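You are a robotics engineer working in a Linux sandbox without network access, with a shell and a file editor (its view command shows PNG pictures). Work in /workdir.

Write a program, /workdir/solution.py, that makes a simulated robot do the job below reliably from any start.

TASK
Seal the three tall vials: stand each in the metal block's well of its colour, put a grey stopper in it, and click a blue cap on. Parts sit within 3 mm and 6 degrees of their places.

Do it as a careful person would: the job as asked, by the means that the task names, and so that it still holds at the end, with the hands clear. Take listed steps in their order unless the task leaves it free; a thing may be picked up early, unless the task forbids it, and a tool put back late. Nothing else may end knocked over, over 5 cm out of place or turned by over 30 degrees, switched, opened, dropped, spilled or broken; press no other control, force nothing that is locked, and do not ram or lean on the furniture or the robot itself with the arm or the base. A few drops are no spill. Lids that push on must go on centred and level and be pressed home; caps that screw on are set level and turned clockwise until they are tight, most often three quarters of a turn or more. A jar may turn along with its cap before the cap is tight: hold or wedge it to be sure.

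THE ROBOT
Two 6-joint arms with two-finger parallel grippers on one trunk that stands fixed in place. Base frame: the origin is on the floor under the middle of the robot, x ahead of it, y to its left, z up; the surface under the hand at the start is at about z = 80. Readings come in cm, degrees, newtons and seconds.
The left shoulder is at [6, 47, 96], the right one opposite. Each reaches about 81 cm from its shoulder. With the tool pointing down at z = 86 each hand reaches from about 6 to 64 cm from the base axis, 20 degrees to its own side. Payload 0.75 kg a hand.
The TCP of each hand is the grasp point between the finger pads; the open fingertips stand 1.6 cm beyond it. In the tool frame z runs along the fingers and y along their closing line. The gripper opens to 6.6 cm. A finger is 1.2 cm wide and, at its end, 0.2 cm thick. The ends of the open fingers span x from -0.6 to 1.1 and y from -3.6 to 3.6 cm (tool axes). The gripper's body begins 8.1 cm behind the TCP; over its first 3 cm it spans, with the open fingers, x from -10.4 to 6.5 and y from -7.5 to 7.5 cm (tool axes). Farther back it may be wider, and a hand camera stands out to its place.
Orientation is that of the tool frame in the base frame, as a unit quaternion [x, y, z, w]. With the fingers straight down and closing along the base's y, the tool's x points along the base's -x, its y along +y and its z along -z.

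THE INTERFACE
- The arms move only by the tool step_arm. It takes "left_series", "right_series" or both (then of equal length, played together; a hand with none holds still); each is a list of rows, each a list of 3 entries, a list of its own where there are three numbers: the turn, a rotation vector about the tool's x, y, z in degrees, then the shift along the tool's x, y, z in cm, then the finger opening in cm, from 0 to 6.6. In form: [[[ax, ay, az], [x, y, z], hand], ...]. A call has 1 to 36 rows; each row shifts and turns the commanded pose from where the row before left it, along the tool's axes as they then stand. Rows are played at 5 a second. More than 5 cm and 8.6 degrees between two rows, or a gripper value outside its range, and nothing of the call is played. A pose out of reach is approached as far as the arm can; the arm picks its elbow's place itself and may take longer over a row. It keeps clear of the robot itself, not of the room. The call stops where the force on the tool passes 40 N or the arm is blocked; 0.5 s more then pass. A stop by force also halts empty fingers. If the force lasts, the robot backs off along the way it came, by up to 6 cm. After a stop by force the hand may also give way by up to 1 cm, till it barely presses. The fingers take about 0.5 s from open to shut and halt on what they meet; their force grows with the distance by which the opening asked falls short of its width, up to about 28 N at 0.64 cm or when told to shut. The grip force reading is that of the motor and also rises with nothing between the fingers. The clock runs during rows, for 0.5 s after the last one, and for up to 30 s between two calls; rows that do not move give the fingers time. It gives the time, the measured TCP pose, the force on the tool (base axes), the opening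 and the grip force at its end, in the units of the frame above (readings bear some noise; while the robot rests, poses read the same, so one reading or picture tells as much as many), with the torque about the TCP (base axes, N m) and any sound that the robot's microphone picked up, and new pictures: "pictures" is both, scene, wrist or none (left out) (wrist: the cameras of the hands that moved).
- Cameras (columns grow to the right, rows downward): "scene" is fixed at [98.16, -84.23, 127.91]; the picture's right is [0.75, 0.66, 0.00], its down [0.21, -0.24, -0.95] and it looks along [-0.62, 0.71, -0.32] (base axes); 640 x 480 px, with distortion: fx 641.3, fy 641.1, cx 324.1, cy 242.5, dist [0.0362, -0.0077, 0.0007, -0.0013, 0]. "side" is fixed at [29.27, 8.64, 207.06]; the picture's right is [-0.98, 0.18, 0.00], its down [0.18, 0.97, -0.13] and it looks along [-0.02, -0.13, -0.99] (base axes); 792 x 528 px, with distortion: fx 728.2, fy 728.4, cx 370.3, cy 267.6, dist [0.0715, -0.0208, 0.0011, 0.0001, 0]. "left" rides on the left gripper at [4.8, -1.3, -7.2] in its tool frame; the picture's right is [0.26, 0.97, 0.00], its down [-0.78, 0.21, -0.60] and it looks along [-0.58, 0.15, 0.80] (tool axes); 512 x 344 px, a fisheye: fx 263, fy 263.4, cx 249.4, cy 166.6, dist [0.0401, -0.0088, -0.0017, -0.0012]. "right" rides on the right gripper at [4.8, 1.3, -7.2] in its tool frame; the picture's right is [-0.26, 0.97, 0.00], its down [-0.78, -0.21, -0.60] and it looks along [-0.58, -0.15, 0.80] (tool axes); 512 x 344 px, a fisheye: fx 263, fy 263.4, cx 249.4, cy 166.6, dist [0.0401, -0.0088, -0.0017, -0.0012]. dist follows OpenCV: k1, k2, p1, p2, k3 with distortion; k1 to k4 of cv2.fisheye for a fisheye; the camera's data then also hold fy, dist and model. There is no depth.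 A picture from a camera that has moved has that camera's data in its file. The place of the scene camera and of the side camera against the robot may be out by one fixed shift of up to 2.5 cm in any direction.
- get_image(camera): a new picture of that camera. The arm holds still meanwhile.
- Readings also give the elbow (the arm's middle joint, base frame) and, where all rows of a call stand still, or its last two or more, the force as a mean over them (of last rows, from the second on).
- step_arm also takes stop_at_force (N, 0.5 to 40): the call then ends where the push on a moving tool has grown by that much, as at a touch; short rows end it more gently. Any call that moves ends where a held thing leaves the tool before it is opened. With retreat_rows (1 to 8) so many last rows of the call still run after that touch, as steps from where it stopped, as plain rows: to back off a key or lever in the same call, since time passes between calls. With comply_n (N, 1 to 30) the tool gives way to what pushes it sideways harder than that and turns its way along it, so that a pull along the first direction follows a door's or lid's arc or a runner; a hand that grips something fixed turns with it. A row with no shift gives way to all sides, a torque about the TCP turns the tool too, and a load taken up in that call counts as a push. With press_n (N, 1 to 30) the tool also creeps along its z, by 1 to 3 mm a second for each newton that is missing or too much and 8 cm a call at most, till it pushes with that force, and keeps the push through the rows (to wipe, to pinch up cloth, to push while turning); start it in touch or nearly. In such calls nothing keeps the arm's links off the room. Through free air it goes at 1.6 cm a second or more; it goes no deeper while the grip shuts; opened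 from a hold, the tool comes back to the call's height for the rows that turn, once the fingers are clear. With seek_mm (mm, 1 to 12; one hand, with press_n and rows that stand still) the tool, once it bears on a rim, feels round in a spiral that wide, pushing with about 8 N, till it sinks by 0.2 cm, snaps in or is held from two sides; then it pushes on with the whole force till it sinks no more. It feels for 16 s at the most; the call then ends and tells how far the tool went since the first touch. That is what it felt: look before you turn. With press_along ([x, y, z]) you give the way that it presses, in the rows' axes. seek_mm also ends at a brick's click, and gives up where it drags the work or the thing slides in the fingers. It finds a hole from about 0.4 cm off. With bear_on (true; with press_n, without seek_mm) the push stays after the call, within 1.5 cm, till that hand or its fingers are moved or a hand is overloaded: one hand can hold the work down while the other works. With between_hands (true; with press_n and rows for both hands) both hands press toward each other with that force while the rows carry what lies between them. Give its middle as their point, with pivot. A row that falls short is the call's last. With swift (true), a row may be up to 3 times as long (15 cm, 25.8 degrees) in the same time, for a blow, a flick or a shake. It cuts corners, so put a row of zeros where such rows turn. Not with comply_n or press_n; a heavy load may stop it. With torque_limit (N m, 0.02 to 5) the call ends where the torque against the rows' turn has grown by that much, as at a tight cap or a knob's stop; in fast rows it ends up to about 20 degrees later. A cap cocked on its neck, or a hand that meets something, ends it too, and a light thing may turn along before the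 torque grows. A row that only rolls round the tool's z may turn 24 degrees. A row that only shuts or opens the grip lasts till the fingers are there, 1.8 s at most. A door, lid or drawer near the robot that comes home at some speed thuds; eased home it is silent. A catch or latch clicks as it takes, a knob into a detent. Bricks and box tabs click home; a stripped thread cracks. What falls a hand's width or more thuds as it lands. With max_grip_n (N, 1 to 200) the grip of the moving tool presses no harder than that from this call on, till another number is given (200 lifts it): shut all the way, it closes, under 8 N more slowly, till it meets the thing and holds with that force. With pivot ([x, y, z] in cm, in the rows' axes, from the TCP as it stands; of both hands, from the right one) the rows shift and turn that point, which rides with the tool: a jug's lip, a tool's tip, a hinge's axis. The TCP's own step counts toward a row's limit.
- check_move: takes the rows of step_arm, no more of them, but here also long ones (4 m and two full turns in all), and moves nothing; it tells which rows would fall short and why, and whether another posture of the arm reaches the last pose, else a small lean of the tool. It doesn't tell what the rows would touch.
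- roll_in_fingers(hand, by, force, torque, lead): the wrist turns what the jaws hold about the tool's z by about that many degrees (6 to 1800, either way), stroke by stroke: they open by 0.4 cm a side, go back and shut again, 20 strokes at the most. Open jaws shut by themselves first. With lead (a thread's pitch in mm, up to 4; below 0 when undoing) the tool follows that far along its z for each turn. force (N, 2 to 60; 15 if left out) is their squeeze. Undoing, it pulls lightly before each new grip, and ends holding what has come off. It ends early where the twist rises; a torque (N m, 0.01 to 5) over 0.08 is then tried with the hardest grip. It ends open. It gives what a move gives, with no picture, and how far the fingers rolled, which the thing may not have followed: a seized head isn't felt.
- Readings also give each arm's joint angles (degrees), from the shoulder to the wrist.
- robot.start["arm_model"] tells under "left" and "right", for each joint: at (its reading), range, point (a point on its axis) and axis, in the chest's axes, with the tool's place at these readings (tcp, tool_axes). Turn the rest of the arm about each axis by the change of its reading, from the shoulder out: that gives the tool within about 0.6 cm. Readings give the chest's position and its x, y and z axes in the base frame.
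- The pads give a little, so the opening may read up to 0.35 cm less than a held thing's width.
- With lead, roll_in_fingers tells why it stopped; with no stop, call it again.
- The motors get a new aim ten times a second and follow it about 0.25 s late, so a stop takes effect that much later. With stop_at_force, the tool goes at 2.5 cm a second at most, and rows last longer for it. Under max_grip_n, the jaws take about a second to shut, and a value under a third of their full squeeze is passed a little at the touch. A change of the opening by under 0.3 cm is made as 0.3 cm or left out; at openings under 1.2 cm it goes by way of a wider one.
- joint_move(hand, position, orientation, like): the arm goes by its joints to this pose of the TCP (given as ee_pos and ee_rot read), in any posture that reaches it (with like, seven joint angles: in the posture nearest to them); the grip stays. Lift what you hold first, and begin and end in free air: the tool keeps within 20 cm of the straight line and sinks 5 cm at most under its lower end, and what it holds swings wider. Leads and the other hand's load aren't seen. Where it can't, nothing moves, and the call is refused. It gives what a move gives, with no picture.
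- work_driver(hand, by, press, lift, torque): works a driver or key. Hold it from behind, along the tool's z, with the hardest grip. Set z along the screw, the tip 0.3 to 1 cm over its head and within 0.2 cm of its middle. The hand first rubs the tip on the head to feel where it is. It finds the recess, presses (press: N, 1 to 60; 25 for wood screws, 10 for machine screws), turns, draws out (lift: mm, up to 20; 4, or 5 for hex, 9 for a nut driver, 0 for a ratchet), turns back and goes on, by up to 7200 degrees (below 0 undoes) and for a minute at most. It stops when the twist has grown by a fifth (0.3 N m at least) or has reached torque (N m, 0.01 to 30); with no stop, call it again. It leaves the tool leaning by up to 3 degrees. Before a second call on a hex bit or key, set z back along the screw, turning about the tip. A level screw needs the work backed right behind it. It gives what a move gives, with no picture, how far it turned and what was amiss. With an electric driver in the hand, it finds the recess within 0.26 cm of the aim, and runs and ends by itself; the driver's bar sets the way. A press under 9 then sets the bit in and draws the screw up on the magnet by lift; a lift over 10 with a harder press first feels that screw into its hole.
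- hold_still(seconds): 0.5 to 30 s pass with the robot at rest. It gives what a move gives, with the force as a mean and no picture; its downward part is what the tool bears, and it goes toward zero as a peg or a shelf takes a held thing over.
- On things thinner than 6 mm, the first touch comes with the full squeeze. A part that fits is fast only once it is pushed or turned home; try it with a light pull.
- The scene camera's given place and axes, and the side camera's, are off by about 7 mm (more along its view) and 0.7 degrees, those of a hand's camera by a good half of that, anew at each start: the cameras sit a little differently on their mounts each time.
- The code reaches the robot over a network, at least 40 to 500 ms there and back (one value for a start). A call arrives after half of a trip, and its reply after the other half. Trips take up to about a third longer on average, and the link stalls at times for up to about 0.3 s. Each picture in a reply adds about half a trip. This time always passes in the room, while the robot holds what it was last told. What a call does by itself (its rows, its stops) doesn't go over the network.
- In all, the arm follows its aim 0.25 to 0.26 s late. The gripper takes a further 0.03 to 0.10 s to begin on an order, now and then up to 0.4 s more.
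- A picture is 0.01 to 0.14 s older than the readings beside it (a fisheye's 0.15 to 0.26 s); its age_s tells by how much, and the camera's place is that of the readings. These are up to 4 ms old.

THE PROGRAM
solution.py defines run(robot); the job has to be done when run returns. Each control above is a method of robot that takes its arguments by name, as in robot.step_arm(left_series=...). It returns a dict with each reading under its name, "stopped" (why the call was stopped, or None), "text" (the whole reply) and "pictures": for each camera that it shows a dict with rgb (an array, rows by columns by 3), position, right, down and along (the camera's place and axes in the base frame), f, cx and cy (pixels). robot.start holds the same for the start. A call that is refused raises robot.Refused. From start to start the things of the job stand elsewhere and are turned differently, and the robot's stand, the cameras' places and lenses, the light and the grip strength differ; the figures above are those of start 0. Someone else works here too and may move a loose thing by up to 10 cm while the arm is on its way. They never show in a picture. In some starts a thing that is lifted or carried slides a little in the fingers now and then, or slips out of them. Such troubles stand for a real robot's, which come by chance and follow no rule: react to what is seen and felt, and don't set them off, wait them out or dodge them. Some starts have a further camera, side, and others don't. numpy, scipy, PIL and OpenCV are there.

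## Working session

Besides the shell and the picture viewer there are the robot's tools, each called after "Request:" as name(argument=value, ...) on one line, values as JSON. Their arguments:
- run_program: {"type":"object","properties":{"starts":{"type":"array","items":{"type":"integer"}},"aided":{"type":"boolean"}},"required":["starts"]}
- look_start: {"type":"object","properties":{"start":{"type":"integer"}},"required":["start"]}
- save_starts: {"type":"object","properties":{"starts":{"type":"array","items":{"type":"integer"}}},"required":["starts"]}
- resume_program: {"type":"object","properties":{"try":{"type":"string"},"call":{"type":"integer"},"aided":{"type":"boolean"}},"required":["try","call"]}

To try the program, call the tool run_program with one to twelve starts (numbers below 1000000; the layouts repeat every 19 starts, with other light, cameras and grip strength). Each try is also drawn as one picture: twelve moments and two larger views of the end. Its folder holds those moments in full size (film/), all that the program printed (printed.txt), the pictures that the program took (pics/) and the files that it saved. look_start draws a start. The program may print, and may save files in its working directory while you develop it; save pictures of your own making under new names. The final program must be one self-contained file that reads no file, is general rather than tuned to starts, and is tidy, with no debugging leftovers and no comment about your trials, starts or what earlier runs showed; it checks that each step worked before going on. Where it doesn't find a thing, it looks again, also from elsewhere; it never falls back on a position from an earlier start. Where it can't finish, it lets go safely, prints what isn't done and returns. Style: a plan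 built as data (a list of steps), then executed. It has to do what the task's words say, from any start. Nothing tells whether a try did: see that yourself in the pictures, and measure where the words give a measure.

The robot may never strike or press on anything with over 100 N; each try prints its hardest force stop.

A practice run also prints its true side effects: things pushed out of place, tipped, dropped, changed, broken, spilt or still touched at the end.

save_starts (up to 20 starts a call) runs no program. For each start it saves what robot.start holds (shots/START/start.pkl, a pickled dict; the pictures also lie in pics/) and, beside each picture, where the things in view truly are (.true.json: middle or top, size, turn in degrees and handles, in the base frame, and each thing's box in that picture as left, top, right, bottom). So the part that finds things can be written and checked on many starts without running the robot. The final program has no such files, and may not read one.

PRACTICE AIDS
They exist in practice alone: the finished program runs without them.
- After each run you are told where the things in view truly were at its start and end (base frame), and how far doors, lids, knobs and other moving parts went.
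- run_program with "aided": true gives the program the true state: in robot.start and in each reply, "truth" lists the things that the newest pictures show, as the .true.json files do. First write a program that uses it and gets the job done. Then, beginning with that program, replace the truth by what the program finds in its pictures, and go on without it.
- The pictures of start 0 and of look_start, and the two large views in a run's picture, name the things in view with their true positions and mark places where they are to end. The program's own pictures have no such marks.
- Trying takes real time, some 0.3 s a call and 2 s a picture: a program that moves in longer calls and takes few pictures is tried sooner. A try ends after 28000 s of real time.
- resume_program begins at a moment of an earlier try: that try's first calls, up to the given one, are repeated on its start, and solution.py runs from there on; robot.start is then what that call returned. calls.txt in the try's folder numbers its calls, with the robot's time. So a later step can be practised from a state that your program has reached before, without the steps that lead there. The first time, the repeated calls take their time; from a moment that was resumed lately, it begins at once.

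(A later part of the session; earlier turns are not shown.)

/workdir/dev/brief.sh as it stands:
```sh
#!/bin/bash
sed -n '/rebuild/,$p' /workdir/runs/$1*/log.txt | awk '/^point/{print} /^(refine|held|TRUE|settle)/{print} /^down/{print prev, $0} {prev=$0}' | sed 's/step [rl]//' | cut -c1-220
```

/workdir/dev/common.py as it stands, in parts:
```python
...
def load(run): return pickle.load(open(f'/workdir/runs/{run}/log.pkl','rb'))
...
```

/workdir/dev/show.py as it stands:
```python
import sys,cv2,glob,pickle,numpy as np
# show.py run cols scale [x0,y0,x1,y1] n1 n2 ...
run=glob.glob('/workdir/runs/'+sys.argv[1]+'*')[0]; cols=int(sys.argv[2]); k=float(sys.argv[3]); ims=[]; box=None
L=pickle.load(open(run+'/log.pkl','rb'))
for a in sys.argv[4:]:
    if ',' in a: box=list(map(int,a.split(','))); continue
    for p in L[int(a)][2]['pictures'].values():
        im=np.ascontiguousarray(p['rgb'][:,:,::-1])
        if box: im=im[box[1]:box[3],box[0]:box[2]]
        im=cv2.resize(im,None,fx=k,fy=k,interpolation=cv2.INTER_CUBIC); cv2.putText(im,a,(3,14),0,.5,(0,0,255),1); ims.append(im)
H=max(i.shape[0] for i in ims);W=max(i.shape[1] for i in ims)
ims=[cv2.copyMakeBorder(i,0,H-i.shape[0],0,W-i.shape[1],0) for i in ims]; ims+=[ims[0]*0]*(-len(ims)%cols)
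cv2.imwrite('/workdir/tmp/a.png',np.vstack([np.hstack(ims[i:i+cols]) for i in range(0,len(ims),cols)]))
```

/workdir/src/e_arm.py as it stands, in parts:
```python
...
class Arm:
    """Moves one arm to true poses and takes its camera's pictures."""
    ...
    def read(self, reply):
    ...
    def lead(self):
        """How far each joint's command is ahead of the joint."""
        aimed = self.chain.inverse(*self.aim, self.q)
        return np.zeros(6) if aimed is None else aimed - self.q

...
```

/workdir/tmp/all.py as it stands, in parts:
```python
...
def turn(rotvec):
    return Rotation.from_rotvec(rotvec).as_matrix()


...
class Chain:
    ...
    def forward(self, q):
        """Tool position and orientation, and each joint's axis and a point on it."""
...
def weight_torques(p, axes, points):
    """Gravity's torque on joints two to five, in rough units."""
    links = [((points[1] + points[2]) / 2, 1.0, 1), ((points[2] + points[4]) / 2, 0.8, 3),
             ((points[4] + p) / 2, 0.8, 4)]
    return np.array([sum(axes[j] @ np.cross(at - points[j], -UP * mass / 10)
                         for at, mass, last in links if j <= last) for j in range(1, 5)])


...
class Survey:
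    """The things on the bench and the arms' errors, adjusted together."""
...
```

```bash
cd /workdir; dev/brief.sh 013
```

```text
refine high vial [0.09 0.08 0.  ] bysize [0.03 0.02 0.16] 0.56 0.79 0.28
refine low vial [0.09 0.12 0.  ] bysize [-0.07 -0.03  0.29] 0.64 0.64 0.36
settle 1 [ 0.01 -0.02 -0.04]
refine there vial [0.07 0.11 0.  ] bysize [-0.04 -0.01  0.13] 0.67 0.67 0.33
point [0.65 0.   1.18]
held gripped vial [ 0.28  0.11 -0.58] axis [0. 0. 1.] 0.49 0.71 0.30
TRUE wood ([26.8, -12.8, 83.8], 0)
held lifted vial [ 0.35  0.18 -0.82] axis [0. 0. 1.] 0.53 0.80 0.32
TRUE wood ([27.0, -13.0, 86.7], 2)
refine high ring [-0.06  0.01  0.  ] bysize [-0.16 -0.07  0.25] 0.43 0.76 0.14
refine low ring [-0.03  0.    0.  ] bysize [-0.12 -0.06  0.17] 0.77 0.77 0.11
held over vial [ 0.27  0.12 -0.55] axis [0. 0. 1.] 0.54 0.82 0.33
settle 3 [ 0.06 -0.   -0.04]
TRUE wood ([42.5, 0.7, 87.0], 1)
#82  2  [42.97, 0.07, 89.43] F [4.0, 3.6, 1.6] w 2.14 28.1 t 153.2   down 87.70 -> 87.86 [0.14 0.07 0.16] [ 0.37 -0.38  0.89  0.24 -0.47  0.26]
#83  2  [42.83, 0.03, 88.92] F [3.7, 2.7, 2.0] w 2.14 27.7 t 154.2   down 87.40 -> 87.35 [-0.02  0.03 -0.05] [ 0.4  -0.34  0.86  0.07 -0.44  0.48]
#84  2  [42.86, 0.08, 88.66] F [0.2, 1.9, 3.4] w 2.14 27.8 t 155.2   down 87.10 -> 87.08 [-0.01  0.09 -0.02] [-0.04 -0.25  1.36 -0.09 -0.95 -0.03]
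#85  2  [42.88, 0.03, 88.3] F [0.4, 2.3, 3.2] w 2.14 28.3 t 156.1   down 86.80 -> 86.72 [-0.    0.05 -0.08] [-0.04 -0.15  1.15 -0.3  -0.53  0.26]
#86  2  [42.87, -0.02, 87.92] F [0.4, 2.8, 3.7] w 2.14 28.4 t 157.1   down 86.50 -> 86.34 [-0.02  0.01 -0.16] [-0.14  0.15  1.07 -0.07 -0.52 -0.08]
#87  2  [42.89, 0.0, 87.35] F [1.9, 4.3, 3.2] w 2.14 27.9 t 158.1   down 86.20 -> 85.77 [-0.02  0.03 -0.43] [-0.16  0.08  1.24  0.02 -0.51 -0.15]
#88  2  [42.92, -0.04, 87.14] F [-6.7, -4.2, 2.0] w 2.14 28.0 t 159.1   down 85.90 -> 85.55 [ 0.01 -0.01 -0.35] [-0.12  0.26  0.27 -0.21  0.06  0.07]
#89  2  [42.91, -0.03, 87.14] F [-5.4, -8.7, 2.2] w 2.14 27.3 t 160.0   down 85.60 -> 85.56 [-0.   -0.   -0.04] [ 0.35  0.15  0.24 -0.38  0.11  0.75]
#90  2  [43.02, 0.09, 87.16] F [3.7, 3.9, 7.7] w 2.14 27.7 t 161.0   down 85.30 -> 85.58 [0.1  0.14 0.28] [ 0.36  0.14  1.46 -0.21 -0.49  0.49]
#91  2  [43.08, 0.1, 87.11] F [3.9, 4.9, 12.1] w 2.14 28.2 t 162.0   down 85.00 -> 85.54 [0.15 0.18 0.54] [ 0.38  0.76  1.49 -0.1  -0.13  0.44]
TRUE wood ([42.5, 0.9, 84.6], 0)
TRUE wood ([42.5, 0.9, 84.6], 0)
held end vial [ 0.27  0.11 -0.57] axis [ 0. -0.  1.] 0.49 0.75 0.39
TRUE wood ([42.4, 0.8, 84.6], 0)
TRUE wood ([42.4, 0.8, 84.6], 0)
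TRUE block ([43.5, -4.6, 81.4], 0)
refine high stopper [-0.    0.02  0.  ] bysize [-0.07 -0.05  0.14] 1.00 1.00 0.13
refine low stopper [-0.    0.02  0.  ] bysize [-0.07 -0.05  0.09] 1.00 1.00 0.11
settle 6 [0.06 0.09 0.09]
refine there stopper [-0.    0.03  0.  ] bysize [-0.07 -0.03  0.07] 1.00 1.00 0.17
point [0.39 0.   1.26]
held gripped stopper [ 0.06 -0.01 -0.14] axis [-0. -0.  1.] 0.61 0.98 0.27
TRUE rubber ([32.5, -0.9, 80.8], 0)
held lifted stopper [ 0.04 -0.01 -0.08] axis [0. 0. 1.] 0.61 1.00 0.27
TRUE rubber ([32.6, -1.1, 83.3], 1)
refine high ring [-0.02  0.    0.  ] bysize [-0.11 -0.07  0.26] 0.29 0.65 0.17
refine low ring [-0.03  0.    0.  ] bysize [-0.13 -0.08  0.21] 0.59 0.79 0.16
held over stopper [ 0.06 -0.01 -0.15] axis [-0. -0.  1.] 0.59 0.98 0.27
settle 6 [0.09 0.06 0.15]
TRUE rubber ([42.5, 0.8, 89.7], 0)
#130  2  [42.64, -0.03, 91.42] F [3.2, 2.6, 3.0] w 1.73 27.8 t 206.8   down 89.70 -> 89.89 [0.02 0.18 0.19] [ 0.43 -0.38  1.15  0.02 -0.73  0.32]
#131  2  [42.46, -0.23, 90.69] F [3.6, 4.4, 2.0] w 1.73 27.8 t 207.8   down 89.40 -> 89.15 [-0.18 -0.03 -0.25] [-0.06 -0.3   0.63  0.15 -0.48 -0.25]
#132  2  [42.59, -0.26, 90.46] F [-5.9, -7.0, 1.6] w 1.73 28.3 t 208.8   down 89.10 -> 88.92 [-0.05 -0.06 -0.18] [-0.04  0.26  0.02  0.14 -0.44 -0.22]
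#133  2  [42.68, -0.16, 90.45] F [-7.7, -8.9, 2.4] w 1.73 28.3 t 209.8   down 88.80 -> 88.91 [0.04 0.05 0.11] [-0.07  0.3   0.13  0.21 -0.46 -0.25]
#134  2  [42.93, 0.05, 90.44] F [6.4, 6.5, 7.9] w 1.73 27.9 t 210.7   down 88.50 -> 88.92 [0.27 0.3  0.42] [ 0.47  0.21  1.17  0.06 -0.19  0.33]
#135  2  [42.98, 0.07, 90.43] F [5.3, 5.1, 9.4] w 1.73 28.3 t 211.7   down 88.20 -> 88.92 [0.32 0.34 0.72] [ 0.46  0.2   1.75  0.29 -0.16  0.13]
#136  2  [42.89, -0.05, 90.41] F [5.1, 4.0, 12.2] w 1.73 28.0 t 212.7   down 87.90 -> 88.91 [0.22 0.24 1.01] [ 0.51  0.79  2.02  0.25 -0.35  0.1 ]
#137  3  [43.06, 0.0, 90.41] F [2.7, 1.9, 19.0] w 1.73 28.5 t 213.9   down 87.60 -> 88.93 [0.37 0.34 1.33] [ 0.57  1.68  2.61  0.52 -0.45 -0.16]
TRUE rubber ([42.8, 1.1, 88.5], 4)
TRUE wood ([42.6, 1.0, 84.7], 3)
held end stopper [ 0.08  0.01 -0.25] axis [-0. -0.  1.] 0.53 0.87 0.35
TRUE rubber ([42.4, 0.9, 88.2], 0)
TRUE wood ([42.4, 0.9, 84.6], 0)
TRUE block ([43.5, -4.6, 81.4], 0)
refine high cap [-0.01  0.06  0.  ] bysize [-0.03  0.03  0.05] 1.00 1.00 0.18
refine low cap [-0.01  0.05  0.  ] bysize [-0.04  0.01  0.05] 0.99 0.99 0.20
settle 1 [-0.05  0.05  0.01]
refine there cap [-0.02  0.01  0.  ] bysize [-0.04 -0.01  0.02] 0.93 0.93 0.16
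point [0.52 0.   1.07]
held gripped cap [-0.05 -0.01 -0.06] axis [ 0. -0.  1.] 0.67 1.00 0.16
TRUE snap ([24.9, -2.2, 80.7], 0)
held lifted cap [-0.07 -0.02 -0.02] axis [0. 0. 1.] 0.68 1.00 0.17
TRUE snap ([25.0, -2.2, 83.7], 1)
refine high ring [-0.01  0.    0.  ] bysize [-0.06 -0.04  0.14] 0.27 0.63 0.22
refine low ring [-0.02  0.    0.  ] bysize [-0.11 -0.07  0.21] 0.47 0.74 0.29
held over cap [-0.04  0.   -0.09] axis [-0. -0.  1.] 0.66 1.00 0.22
settle 3 [0.06 0.03 0.  ]
TRUE snap ([42.5, 0.8, 90.4], 0)
#168  2  [42.81, -0.04, 91.44] F [5.0, 4.3, 2.5] w 2.41 28.4 t 251.6   down 90.00 -> 90.02 [ 0.06 -0.01  0.02] [ 0.27 -0.09  0.19  0.11 -0.22  0.33]
#169  2  [42.87, 0.03, 91.24] F [2.5, 2.3, 3.7] w 2.41 28.3 t 252.6   down 89.70 -> 89.82 [0.11 0.08 0.12] [ 0.31  0.14  0.62  0.19 -0.51  0.24]
#170  2  [42.81, -0.08, 90.84] F [3.0, 2.2, 2.9] w 2.41 28.0 t 253.6   down 89.40 -> 89.42 [ 0.04 -0.03  0.02] [ 0.39  0.14  0.55  0.15 -0.44  0.34]
#171  2  [42.76, -0.07, 90.43] F [-0.2, -0.3, 3.5] w 2.41 27.3 t 254.6   down 89.10 -> 89.01 [-0.02 -0.01 -0.09] [ 0.37  0.25  0.43  0.22 -0.33  0.3 ]
#172  2  [42.64, -0.1, 90.05] F [-9.2, -9.5, -0.3] w 2.41 27.9 t 255.5   down 88.80 -> 88.62 [-0.15 -0.07 -0.18] [-0.19  0.2  -0.3   0.37 -0.33 -0.51]
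#173  2  [42.8, 0.08, 89.97] F [-9.1, -9.5, 0.8] w 2.41 28.0 t 256.5   down 88.50 -> 88.54 [0.01 0.12 0.04] [-0.18  0.11  0.02  0.11 -0.47 -0.39]
#174  2  [42.93, 0.15, 90.0] F [2.1, 4.0, 3.1] w 2.41 28.0 t 257.5   down 88.20 -> 88.56 [0.13 0.2  0.36] [-0.15 -0.34  1.15  0.02 -0.75 -0.21]
#175  2  [43.01, 0.17, 89.99] F [4.6, 7.3, 7.2] w 2.41 28.0 t 258.4   down 87.90 -> 88.56 [0.2  0.24 0.66] [-0.13 -0.16  1.57  0.03 -0.57 -0.26]
#176  3  [43.06, 0.12, 89.88] F [4.3, 4.7, 11.3] w 2.41 27.7 t 259.6   down 87.60 -> 88.46 [0.24 0.22 0.86] [ 0.42  0.47  1.87 -0.13 -0.53  0.33]
#177  3  [43.16, 0.12, 89.84] F [3.5, 1.4, 15.9] w 2.41 27.8 t 260.8   down 87.30 -> 88.44 [0.32 0.27 1.14] [ 0.47  1.37  2.08  0.24 -0.31  0.04]
#178  3  [43.27, 0.25, 89.71] F [3.3, 4.9, 22.0] w 2.41 28.2 t 262.0   down 87.00 -> 88.32 [0.4  0.46 1.32] [ 0.55  2.4   2.23  0.17  0.27 -0.04]
#179  3  [43.51, 0.53, 89.55] F [6.8, 8.8, 26.7] w 2.41 27.8 t 263.1   down 86.70 -> 88.18 [0.6  0.81 1.48] [ 0.57  3.03  3.28  0.17  0.7  -0.09]
#180  3  [43.0, -0.21, 88.13] F [6.3, 9.0, 23.0] w 2.18 27.9 t 264.3   down 86.40 -> 86.75 [0.05 0.06 0.35] [ 0.06  2.7   2.87  0.21  0.75 -0.39]
#181  3  [43.2, -0.08, 88.01] F [5.6, 5.6, 28.2] w 2.18 28.2 t 265.5   down 86.10 -> 86.64 [0.23 0.23 0.54] [0.65 3.49 3.29 0.04 0.77 0.16]
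#182  2  [42.91, -0.44, 86.21] F [7.0, 6.4, 19.4] w 2.24 27.7 t 266.5   down 85.80 -> 84.83 [-0.1  -0.15 -0.97] [ 0.67  2.81  2.82  0.25  0.81 -0.08]
#183  3  [42.88, -0.45, 86.18] F [0.6, 1.3, 14.1] w 2.14 27.8 t 267.7   down 85.50 -> 84.79 [-0.12 -0.19 -0.71] [ 0.16  2.04  1.75 -0.03  1.97 -0.11]
#184  2  [42.87, -0.4, 86.18] F [1.1, -1.0, 12.2] w 2.14 28.7 t 268.6   down 85.20 -> 84.78 [-0.11 -0.16 -0.42] [ 0.72  1.64  1.91 -0.29  1.37  0.51]
#185  2  [42.89, -0.37, 86.18] F [-3.1, -6.8, 18.1] w 2.14 27.8 t 269.6   down 84.90 -> 84.78 [-0.09 -0.13 -0.12] [ 0.75  2.37  1.73 -0.23  0.82  0.45]
#186  2  [42.99, -0.28, 86.09] F [3.0, 2.5, 25.4] w 2.18 27.9 t 270.6   down 84.60 -> 84.70 [-0.01 -0.02  0.1 ] [ 0.8   2.74  2.6  -0.    0.34  0.28]
#187  2  [43.04, -0.24, 86.03] F [2.1, -2.0, 24.7] w 2.18 27.3 t 271.6   down 84.30 -> 84.65 [0.03 0.04 0.35] [ 0.78  3.36  2.49  0.27  0.31 -0.05]
TRUE snap ([42.6, 1.0, 88.5], 1)
TRUE wood ([42.5, 0.9, 84.6], 1)
held end none
TRUE snap ([42.5, 0.9, 88.5], 0)
TRUE wood ([42.5, 0.9, 84.6], 0)
TRUE block ([43.5, -4.6, 81.4], 0)
```

```bash
cd /workdir; grep -n "\['" runs/013_start0/log.txt | cut -c1-330; python3 dev/show.py 013 3 2 140,0,360,210 $(grep -E '^#.* P ' runs/013_start0/log.txt | tail -22 | awk '{print substr($1,2)}' | sed -n '1p;2p;3p;9p;10p;11p;12p;20p;22p')
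```

```text
(no output)
```

View /workdir/tmp/a.png

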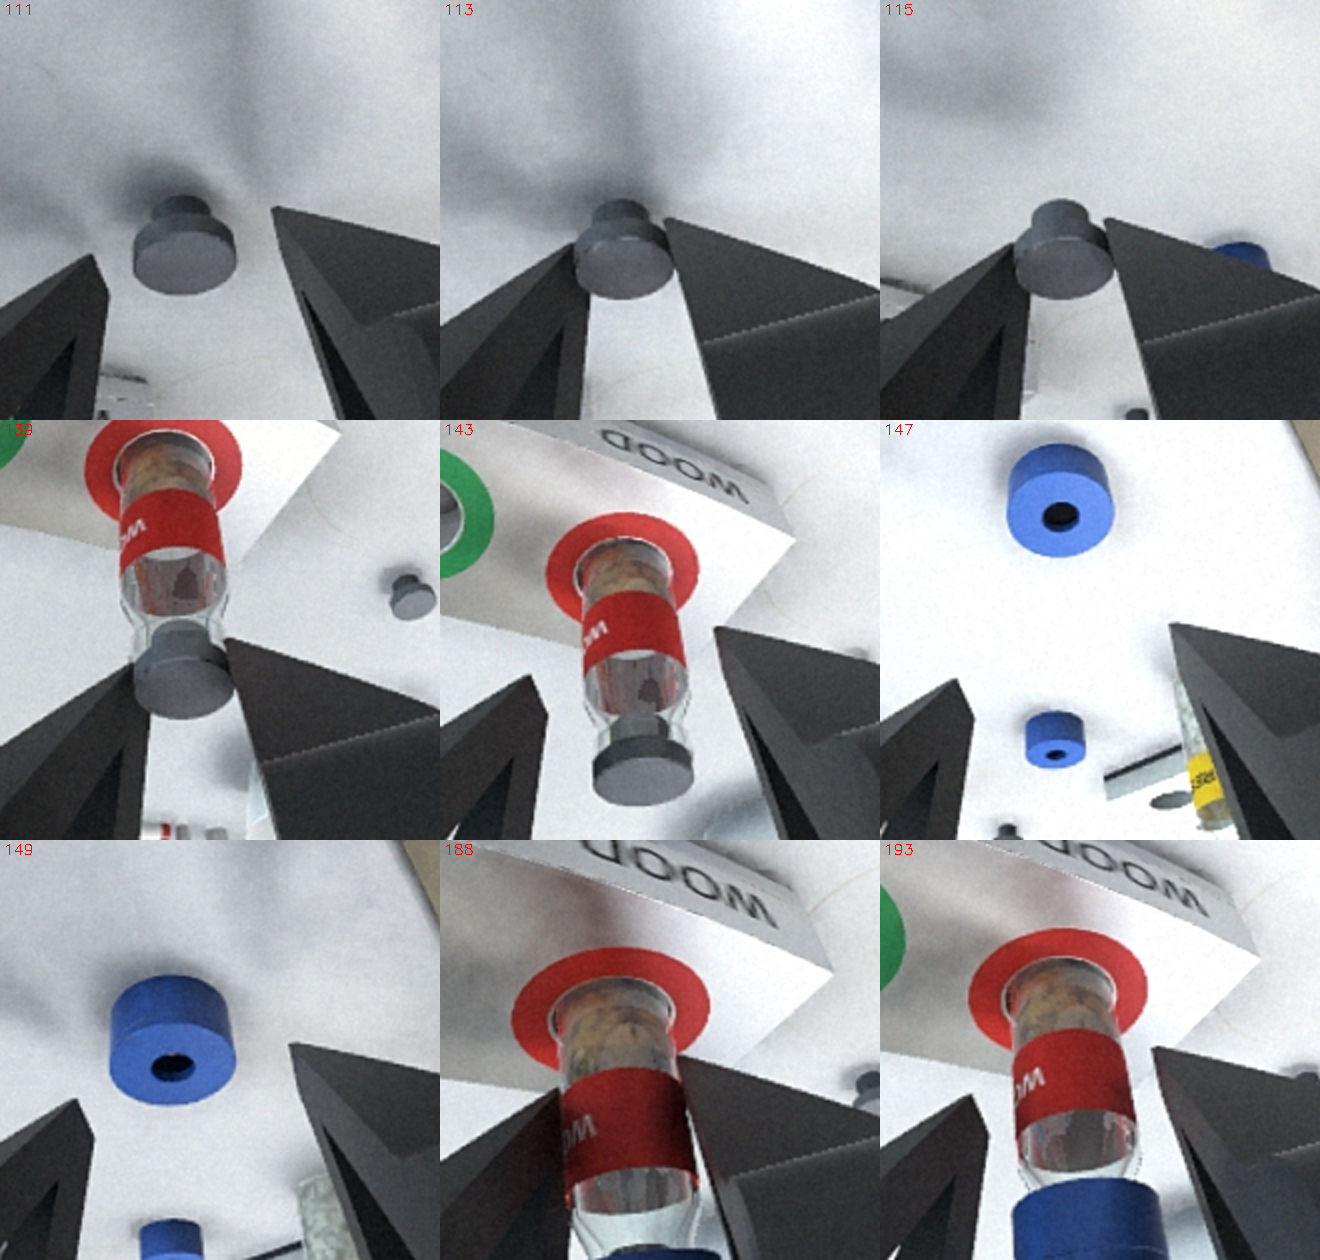

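```bash
cd /workdir; python3 - <<'E'
import pickle
L=pickle.load(open('runs/013_start0/log.pkl','rb'))
base=set(L[5][2].keys())
for i,(n,k,r) in enumerate(L[1:],1):
    ex={k:r[k] for k in r if k not in base and 'mean force' not in k and 'allow' not in k}
    if ex or r['stopped']: print(i,ex,r['stopped'])
print(L[176][2]['text']); print(base)
print([t for t in L[193][2]['truth'] if 'wood' in t['name'] or t['centre'][2]>85])
E
tail -12 runs/013_start0/log.txt | cut -c1-200
```

```text
178 {'heard': 'snap'} None
191 {'stops so far': '1, the hardest at 40 N', 'stopped in row 1 (right hand)': 'the force on the tool passed its limit at 40 N (the readings are from after the stop); the commanded pose is now the measured one'} stopped in row 1 (right hand): the force on the tool passed its limit at 40 N (the readings are from after the stop); the commanded pose is now the measured one
192 {'stops so far': '1, the hardest at 40 N'} None
193 {'stops so far': '1, the hardest at 40 N'} None
194 {'stops so far': '1, the hardest at 40 N'} None
clock: 259.6
left_ee_pos: [17.89, 50.23, 103.66]
left_ee_rot: [-0.114, 0.993, -0.001, -0.002]
left_contact_force: [-0.7, 0.1, 0.7]
left_moment: [0.0, -0.01, 0.0]
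left_width: 6.6
left_grip_force: 0.1
left_joint angles: [-15.2, -46.1, 0.0, 131.2, 0.0, 95.1, -2.1]
left_elbow: [-10.9, 42.4, 121.09]
right_ee_pos: [43.06, 0.12, 89.88]
right_ee_rot: [-0.393, 0.891, 0.131, 0.187]
right_contact_force: [4.3, 4.7, 11.3]
right_moment: [-0.14, 0.04, 0.08]
right_width: 2.41
right_grip_force: 27.7
right_joint angles: [50.6, 36.2, 0.0, 71.2, 4.9, 46.7, 0.5]
right_elbow: [20.31, -29.6, 116.7]
right joints allow a turn about the tool's z of: [170.0, -170.0]
chest position: [-0.01, -0.01, 95.98]
chest axes: [[1.0, 0.0, 0.0002], [0.0, 1.0, 0.0001], [-0.0002, -0.0001, 1.0]]
{'left_elbow', 'right_mean force', 'pictures', 'right_grip_force', "left joints allow a turn about the tool's z of", 'stopped', 'right_elbow', 'left_width', 'right_width', 'left_grip_force', 'truth', 'left_joint angles', 'chest axes', 'left_ee_rot', 'left_moment', 'right_ee_pos', 'clock', 'left_ee_pos', 'right_contact_force', 'text', 'chest position', 'right_joint angles', 'right_moment', 'right_ee_rot', 'left_mean force', 'left_contact_force'}
[{'name': 'wood headspace vial', 'centre': [42.5, 0.9, 84.6], 'size': [2.3, 2.3, 7.5], 'yaw': 24.0, 'tilt': 0, 'foot_top_z': [80.9, 88.4]}, {'name': 'rubber stopper', 'centre': [42.5, 0.9, 88.2], 'size': [1.9, 1.9, 1.4], 'yaw': 64.0, 'tilt': 0, 'foot_top_z': [87.5, 88.9]}, {'name': 'snap cap', 'centre': [42.5, 0.9, 88.5], 'size': [2.6, 2.6, 1.4], 'yaw': 99.0, 'tilt': 0, 'foot_top_z': [87.8, 89.2]}]
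TRUE snap ([42.6, 1.0, 88.5], 1)
TRUE wood ([42.5, 0.9, 84.6], 1)
#189 step r 2 P [43.06, -0.21, 86.02] F [-0.2, -2.6, 25.2] w 2.18 28.1 t 273.6  
held end none
#190 step r 2  [43.03, -0.16, 85.96] F [-6.8, -8.5, 23.2] w 2.18 28.1 t 274.7  
#191 step r 3  [42.79, -0.47, 84.82] F [-0.9, -2.3, 0.8] w 3.54 0.0 t 275.5 stopped in row 1 (right hand): the force on the tool passed its limit at 40 N (the readings are from after the stop); the co
#192 step r 5  [42.73, -0.49, 87.13] F [-0.6, -0.1, -5.4] w 3.57 0.0 t 277.1  
#193 step r 2 P [42.74, -0.49, 87.17] F [-1.9, 0.6, -5.0] w 3.57 0.0 t 278.1  
TRUE snap ([42.5, 0.9, 88.5], 0)
TRUE wood ([42.5, 0.9, 84.6], 0)
TRUE block ([43.5, -4.6, 81.4], 0)
#194 step r 4  [42.58, -0.37, 97.81] F [0.5, -0.3, -4.6] w 3.57 0.0 t 279.6  
```

```bash
cd /workdir/dev; cat > t18.py <<'E'
from common import *
def series(run,h):
    L=load(run)
    class Rb: start=L[0][2]
    a=Arm(Rb,h,Survey()); p,R=a.aim; out=[]
    for name,kw,r in L[1:]:
        if h+'_series' not in kw: continue
        for rv,sh,w in kw[h+'_series']: p=p+R@sh; R=R@turn(np.radians(rv))
        a.read(r)
        if r['stopped'] or 'out of reach' in r['text']: p,R=a.chain.forward(a.q)[:2]
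        a.aim=(p,R); x,_,ax,pt=a.chain.forward(a.q)
        tau=-(np.cross(ax,x-pt)@a.force/100+ax@np.array(r[h+'_moment']))
        out.append((np.degrees(a.lead()),tau,np.r_[0,weight_torques(x,ax,pt),0],len(kw[h+'_series'])))
    return map(np.array,zip(*out))
if __name__=='__main__':
  for run,h in(('013_start0','right'),('011_start0','left'),('010_start6','left'),('010_start6','right')):
    D,T,G,N=series(run,h); print(run,h)
    for j in range(6):
        A=np.c_[T[:,j],np.ones(len(D)),G[:,j]]; x=np.linalg.lstsq(A,D[:,j],rcond=None)[0]
        print('  ',j,'deg/Nm,off,grav',x,'res %.2f'%np.std(A@x-D[:,j]),'tau pct',np.percentile(T[:,j],[0,10,25,50,75,90,100]))
E
python3 t18.py
```

```text
013_start0 right
   0 deg/Nm,off,grav [0.39 0.21 0.  ] res 0.21 tau pct [-1.52 -0.72 -0.39 -0.02  0.34  0.69  1.65]
   1 deg/Nm,off,grav [ 0.22  0.35 -0.08] res 0.46 tau pct [-3.23 -1.99 -0.47  0.75  1.97  8.05 17.31]
   2 deg/Nm,off,grav [ 0.22 -1.56  0.53] res 0.38 tau pct [-4.09 -3.3  -2.12  1.29  2.16  5.98 13.21]
   3 deg/Nm,off,grav [ 0.28  0.08 -0.53] res 0.34 tau pct [-0.37 -0.19 -0.13  0.01  0.13  0.21  0.36]
   4 deg/Nm,off,grav [ 0.08 -0.17 -0.29] res 0.43 tau pct [-2.96 -2.24 -0.97  0.33  0.9   2.14  4.52]
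   5 deg/Nm,off,grav [2.53 0.03 0.  ] res 0.31 tau pct [-0.15 -0.09 -0.06  0.03  0.08  0.1   0.2 ]
011_start0 left
   0 deg/Nm,off,grav [0.68 0.15 0.  ] res 0.37 tau pct [-5.24 -2.08 -0.46 -0.08  0.21  0.53  1.09]
   1 deg/Nm,off,grav [ 0.18  0.28 -0.01] res 0.56 tau pct [-9.67 -2.02 -0.71  0.54  3.48 11.92 20.13]
   2 deg/Nm,off,grav [ 0.23  0.23 -0.1 ] res 0.33 tau pct [-9.25 -3.44 -2.36  1.8   4.25  9.7  17.01]
   3 deg/Nm,off,grav [ 0.46 -0.11  0.64] res 0.42 tau pct [-1.1  -0.61 -0.19 -0.01  0.11  0.21  0.45]
   4 deg/Nm,off,grav [0.07 0.14 0.6 ] res 0.40 tau pct [-3.98 -2.29 -1.22  0.53  2.46  3.54  6.14]
   5 deg/Nm,off,grav [ 2.3  -0.01  0.  ] res 0.49 tau pct [-0.21 -0.13 -0.06 -0.02  0.06  0.09  0.15]
010_start6 left
   0 deg/Nm,off,grav [0.46 0.11 0.  ] res 0.32 tau pct [-0.81 -0.6  -0.24  0.05  0.41  0.66  1.04]
   1 deg/Nm,off,grav [ 0.22  0.2  -0.09] res 0.44 tau pct [-2.38 -0.69 -0.25  0.52  1.23  1.64  2.15]
   2 deg/Nm,off,grav [ 0.15 -2.16  0.72] res 0.30 tau pct [-3.35 -2.57 -1.21  0.96  1.43  2.3   2.86]
   3 deg/Nm,off,grav [ 0.36  0.26 -1.32] res 0.23 tau pct [-0.49 -0.27 -0.14  0.02  0.12  0.24  0.42]
   4 deg/Nm,off,grav [ 0.04  0.01 -2.24] res 0.25 tau pct [-2.54 -1.73 -0.84  0.1   0.34  1.46  2.07]
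   5 deg/Nm,off,grav [1.99 0.04 0.  ] res 0.38 tau pct [-0.16 -0.1  -0.06  0.    0.06  0.09  0.15]
010_start6 right
   0 deg/Nm,off,grav [0.23 0.17 0.  ] res 0.39 tau pct [-1.71 -0.42 -0.22  0.02  0.18  0.46  1.28]
   1 deg/Nm,off,grav [ 0.15  0.87 -0.09] res 0.55 tau pct [-3.05 -1.05 -0.61  0.32  1.01  1.55  1.95]
   2 deg/Nm,off,grav [ 0.19 -0.19 -0.01] res 0.33 tau pct [-3.91 -3.09 -2.3   1.13  1.75  2.74  3.55]
   3 deg/Nm,off,grav [ 0.09 -0.44 -0.74] res 0.16 tau pct [-0.44 -0.26 -0.14  0.01  0.12  0.22  0.34]
   4 deg/Nm,off,grav [-0.01  0.14 -0.89] res 0.23 tau pct [-3.01 -1.99 -1.14  0.14  0.64  1.94  2.85]
   5 deg/Nm,off,grav [2.1  0.23 0.  ] res 0.39 tau pct [-0.12 -0.08 -0.04 -0.01  0.04  0.06  0.13]
```

```bash
cd /workdir && ls -la . src dev && cat src/a_base.py
```

```text
.:
total 88
drwxr-xr-x 10 agent agent  4096 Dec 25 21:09 .
drwxr-xr-x 22 root  root   4096 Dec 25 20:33 ..
drwxr-xr-x  2 agent agent  4096 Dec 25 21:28 __pycache__
drwxr-xr-x  3 agent agent  4096 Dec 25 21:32 dev
drwxr-xr-x  2 agent agent  4096 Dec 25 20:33 pics
drwxr-xr-x 16 agent agent  4096 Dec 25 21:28 runs
drwxr-xr-x 21 agent agent  4096 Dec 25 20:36 shots
-rw-r--r--  1 agent agent 41486 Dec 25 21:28 solution.py
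drwxr-xr-x  2 agent agent  4096 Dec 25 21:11 src
drwxr-xr-x  3 agent agent  4096 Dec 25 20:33 start0
drwxr-xr-x  2 agent agent  4096 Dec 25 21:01 tmp

dev:
total 136
drwxr-xr-x  3 agent agent 4096 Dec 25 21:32 .
drwxr-xr-x 10 agent agent 4096 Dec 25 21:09 ..
drwxr-xr-x  2 agent agent 4096 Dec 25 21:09 __pycache__
-rwxr-xr-x  1 agent agent  190 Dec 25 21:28 brief.sh
-rw-r--r--  1 agent agent 2289 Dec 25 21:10 common.py
-rw-r--r--  1 agent agent 2273 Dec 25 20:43 lib.py
-rwxr-xr-x  1 agent agent  267 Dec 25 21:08 mk.sh
-rw-r--r--  1 agent agent 1003 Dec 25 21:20 p1.py
-rw-r--r--  1 agent agent 1040 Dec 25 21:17 p2.py
-rw-r--r--  1 agent agent 2376 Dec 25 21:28 p3.py
-rw-r--r--  1 agent agent 3066 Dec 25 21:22 p_common.py
-rw-r--r--  1 agent agent 1369 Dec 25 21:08 shim.py
-rw-r--r--  1 agent agent  879 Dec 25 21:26 show.py
-rw-r--r--  1 agent agent  798 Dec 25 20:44 t1.py
-rw-r--r--  1 agent agent 1311 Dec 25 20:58 t10.py
-rw-r--r--  1 agent agent 2965 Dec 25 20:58 t11.py
-rw-r--r--  1 agent agent 2466 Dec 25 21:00 t12.py
-rw-r--r--  1 agent agent 1228 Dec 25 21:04 t13.py
-rw-r--r--  1 agent agent 1341 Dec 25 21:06 t14.py
-rw-r--r--  1 agent agent  285 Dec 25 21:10 t15.py
-rw-r--r--  1 agent agent  344 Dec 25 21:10 t16.py
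-rw-r--r--  1 agent agent  384 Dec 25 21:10 t16b.py
-rw-r--r--  1 agent agent  363 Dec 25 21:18 t17.py
-rw-r--r--  1 agent agent 1052 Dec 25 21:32 t18.py
-rw-r--r--  1 agent agent  639 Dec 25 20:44 t2.py
-rw-r--r--  1 agent agent  951 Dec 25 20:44 t3.py
-rw-r--r--  1 agent agent 2968 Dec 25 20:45 t4.py
-rw-r--r--  1 agent agent 1439 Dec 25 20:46 t5.py
-rw-r--r--  1 agent agent  963 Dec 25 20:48 t6.py
-rw-r--r--  1 agent agent  945 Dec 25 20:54 t7.py
-rw-r--r--  1 agent agent  760 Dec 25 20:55 t8.py
-rw-r--r--  1 agent agent 2358 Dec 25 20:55 t9.py
-rw-r--r--  1 agent agent 5417 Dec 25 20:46 vis.py

src:
total 52
drwxr-xr-x  2 agent agent  4096 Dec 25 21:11 .
drwxr-xr-x 10 agent agent  4096 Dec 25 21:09 ..
-rw-r--r--  1 agent agent  3929 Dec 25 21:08 a_base.py
-rw-r--r--  1 agent agent 13610 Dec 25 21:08 b_vision.py
-rw-r--r--  1 agent agent  4724 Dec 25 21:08 c_hand.py
-rw-r--r--  1 agent agent  6719 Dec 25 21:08 d_survey.py
-rw-r--r--  1 agent agent  6996 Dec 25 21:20 e_arm.py
"""Seal three headspace vials: vial into its well, stopper into the vial, cap on top.

The arms' readings are some degrees off, so the program first calibrates each arm and
its hand camera on the things that lie on the bench.  From then on it measures parts by
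fitting their outlines in the hand cameras' pictures.  Lengths are in cm.
"""
from dataclasses import dataclass, field
from itertools import combinations

import cv2
import numpy as np
from scipy.spatial.transform import Rotation

HANDS = ("left", "right")
COLOURS = ("red", "green", "yellow")
UP = np.array([0.0, 0.0, 1.0])

BENCH = 80.0
BLOCK_SIZE = (18.0, 6.0, 2.8)
PITCH = 5.6                 # between neighbouring wells, and between a holder's holes


class Trouble(Exception):
    """A step went wrong; it may be tried again."""


# ---------------------------------------------------------------- geometry

def unit(v):
    return v / np.linalg.norm(v, axis=-1, keepdims=True)


def turn(rotvec):
    return Rotation.from_rotvec(rotvec).as_matrix()


def turn_between(a, b):
    """Rotation vector, in the base frame, that takes orientation a to b."""
    return Rotation.from_matrix(b @ a.T).as_rotvec()


def angle(a, b):
    return np.degrees(np.arccos(np.clip(unit(a) @ unit(b), -1, 1)))


def level(azimuth):
    """Horizontal unit vector at this azimuth (degrees)."""
    return np.array([np.cos(np.radians(azimuth)), np.sin(np.radians(azimuth)), 0.0])


def azimuth_of(v):
    return np.degrees(np.arctan2(v[1], v[0]))


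def apart(a, b):
    """Horizontal distance."""
    return np.hypot(a[0] - b[0], a[1] - b[1])


def frame_along(axis):
    """Rotation matrix whose third column is the axis."""
    x = unit(np.cross([0.0, 1.0, 0.0] if abs(axis[1]) < 0.9 else [1.0, 0.0, 0.0], axis))
    return np.column_stack([x, np.cross(axis, x), axis])


def leaning(azimuth, lean):
    """Tool orientation with a level closing line; the fingers point down, leaning by
    `lean` degrees toward the azimuth."""
    z = level(azimuth) * np.sin(np.radians(lean)) - UP * np.cos(np.radians(lean))
    y = level(azimuth + 90)
    return np.column_stack([np.cross(y, z), y, z])


class Chain:
    """Kinematics of one arm as its readings have it (six joints, radians)."""
    USED = [0, 1, 3, 4, 5, 6]

    def __init__(self, model, chest):
        self.zero = np.radians(model["at"])[self.USED]
        self.limits = np.radians(model["range"])[self.USED]
        self.axes = unit(np.array(model["axis"], float)[self.USED])
        self.points = np.array(model["point"], float)[self.USED] + chest
        self.tcp = np.array(model["tcp"]) + chest
        self.tool = Rotation.from_matrix(np.array(model["tool_axes"]).T).as_matrix()
        self.shoulder = self.points[1]

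    def forward(self, q):
        """Tool position and orientation, and each joint's axis and a point on it."""
        R, t = np.eye(3), np.zeros(3)
        axes, points = [], []
        turns = turn(self.axes * (q - self.zero)[:, None])
        for axis, point, Q in zip(self.axes, self.points, turns):
            axes.append(R @ axis)
            points.append(R @ point + t)
            R, t = R @ Q, t + R @ (point - Q @ point)
        return R @ self.tcp + t, R @ self.tool, np.array(axes), np.array(points)

    def inverse(self, p, R, q, pose=None):
        """Joints near q that put the tool at (p, R), or None; pose corrects `forward`."""
        for _ in range(25):
            state = self.forward(q)
            here, axes, points = state[0], state[2], state[3]
            true_p, true_R = pose(*state) if pose else state[:2]
            miss = np.r_[p - true_p, turn_between(true_R, R)]
            if np.abs(miss).max() < 1e-4:
                return q
            J = np.vstack([np.cross(axes, here - points).T, axes.T])
            step = np.linalg.solve(J.T @ J + 1e-5 * np.eye(6), J.T @ miss)
            q = q + step / max(1.0, np.abs(step).max() / 0.5)
        return None
```

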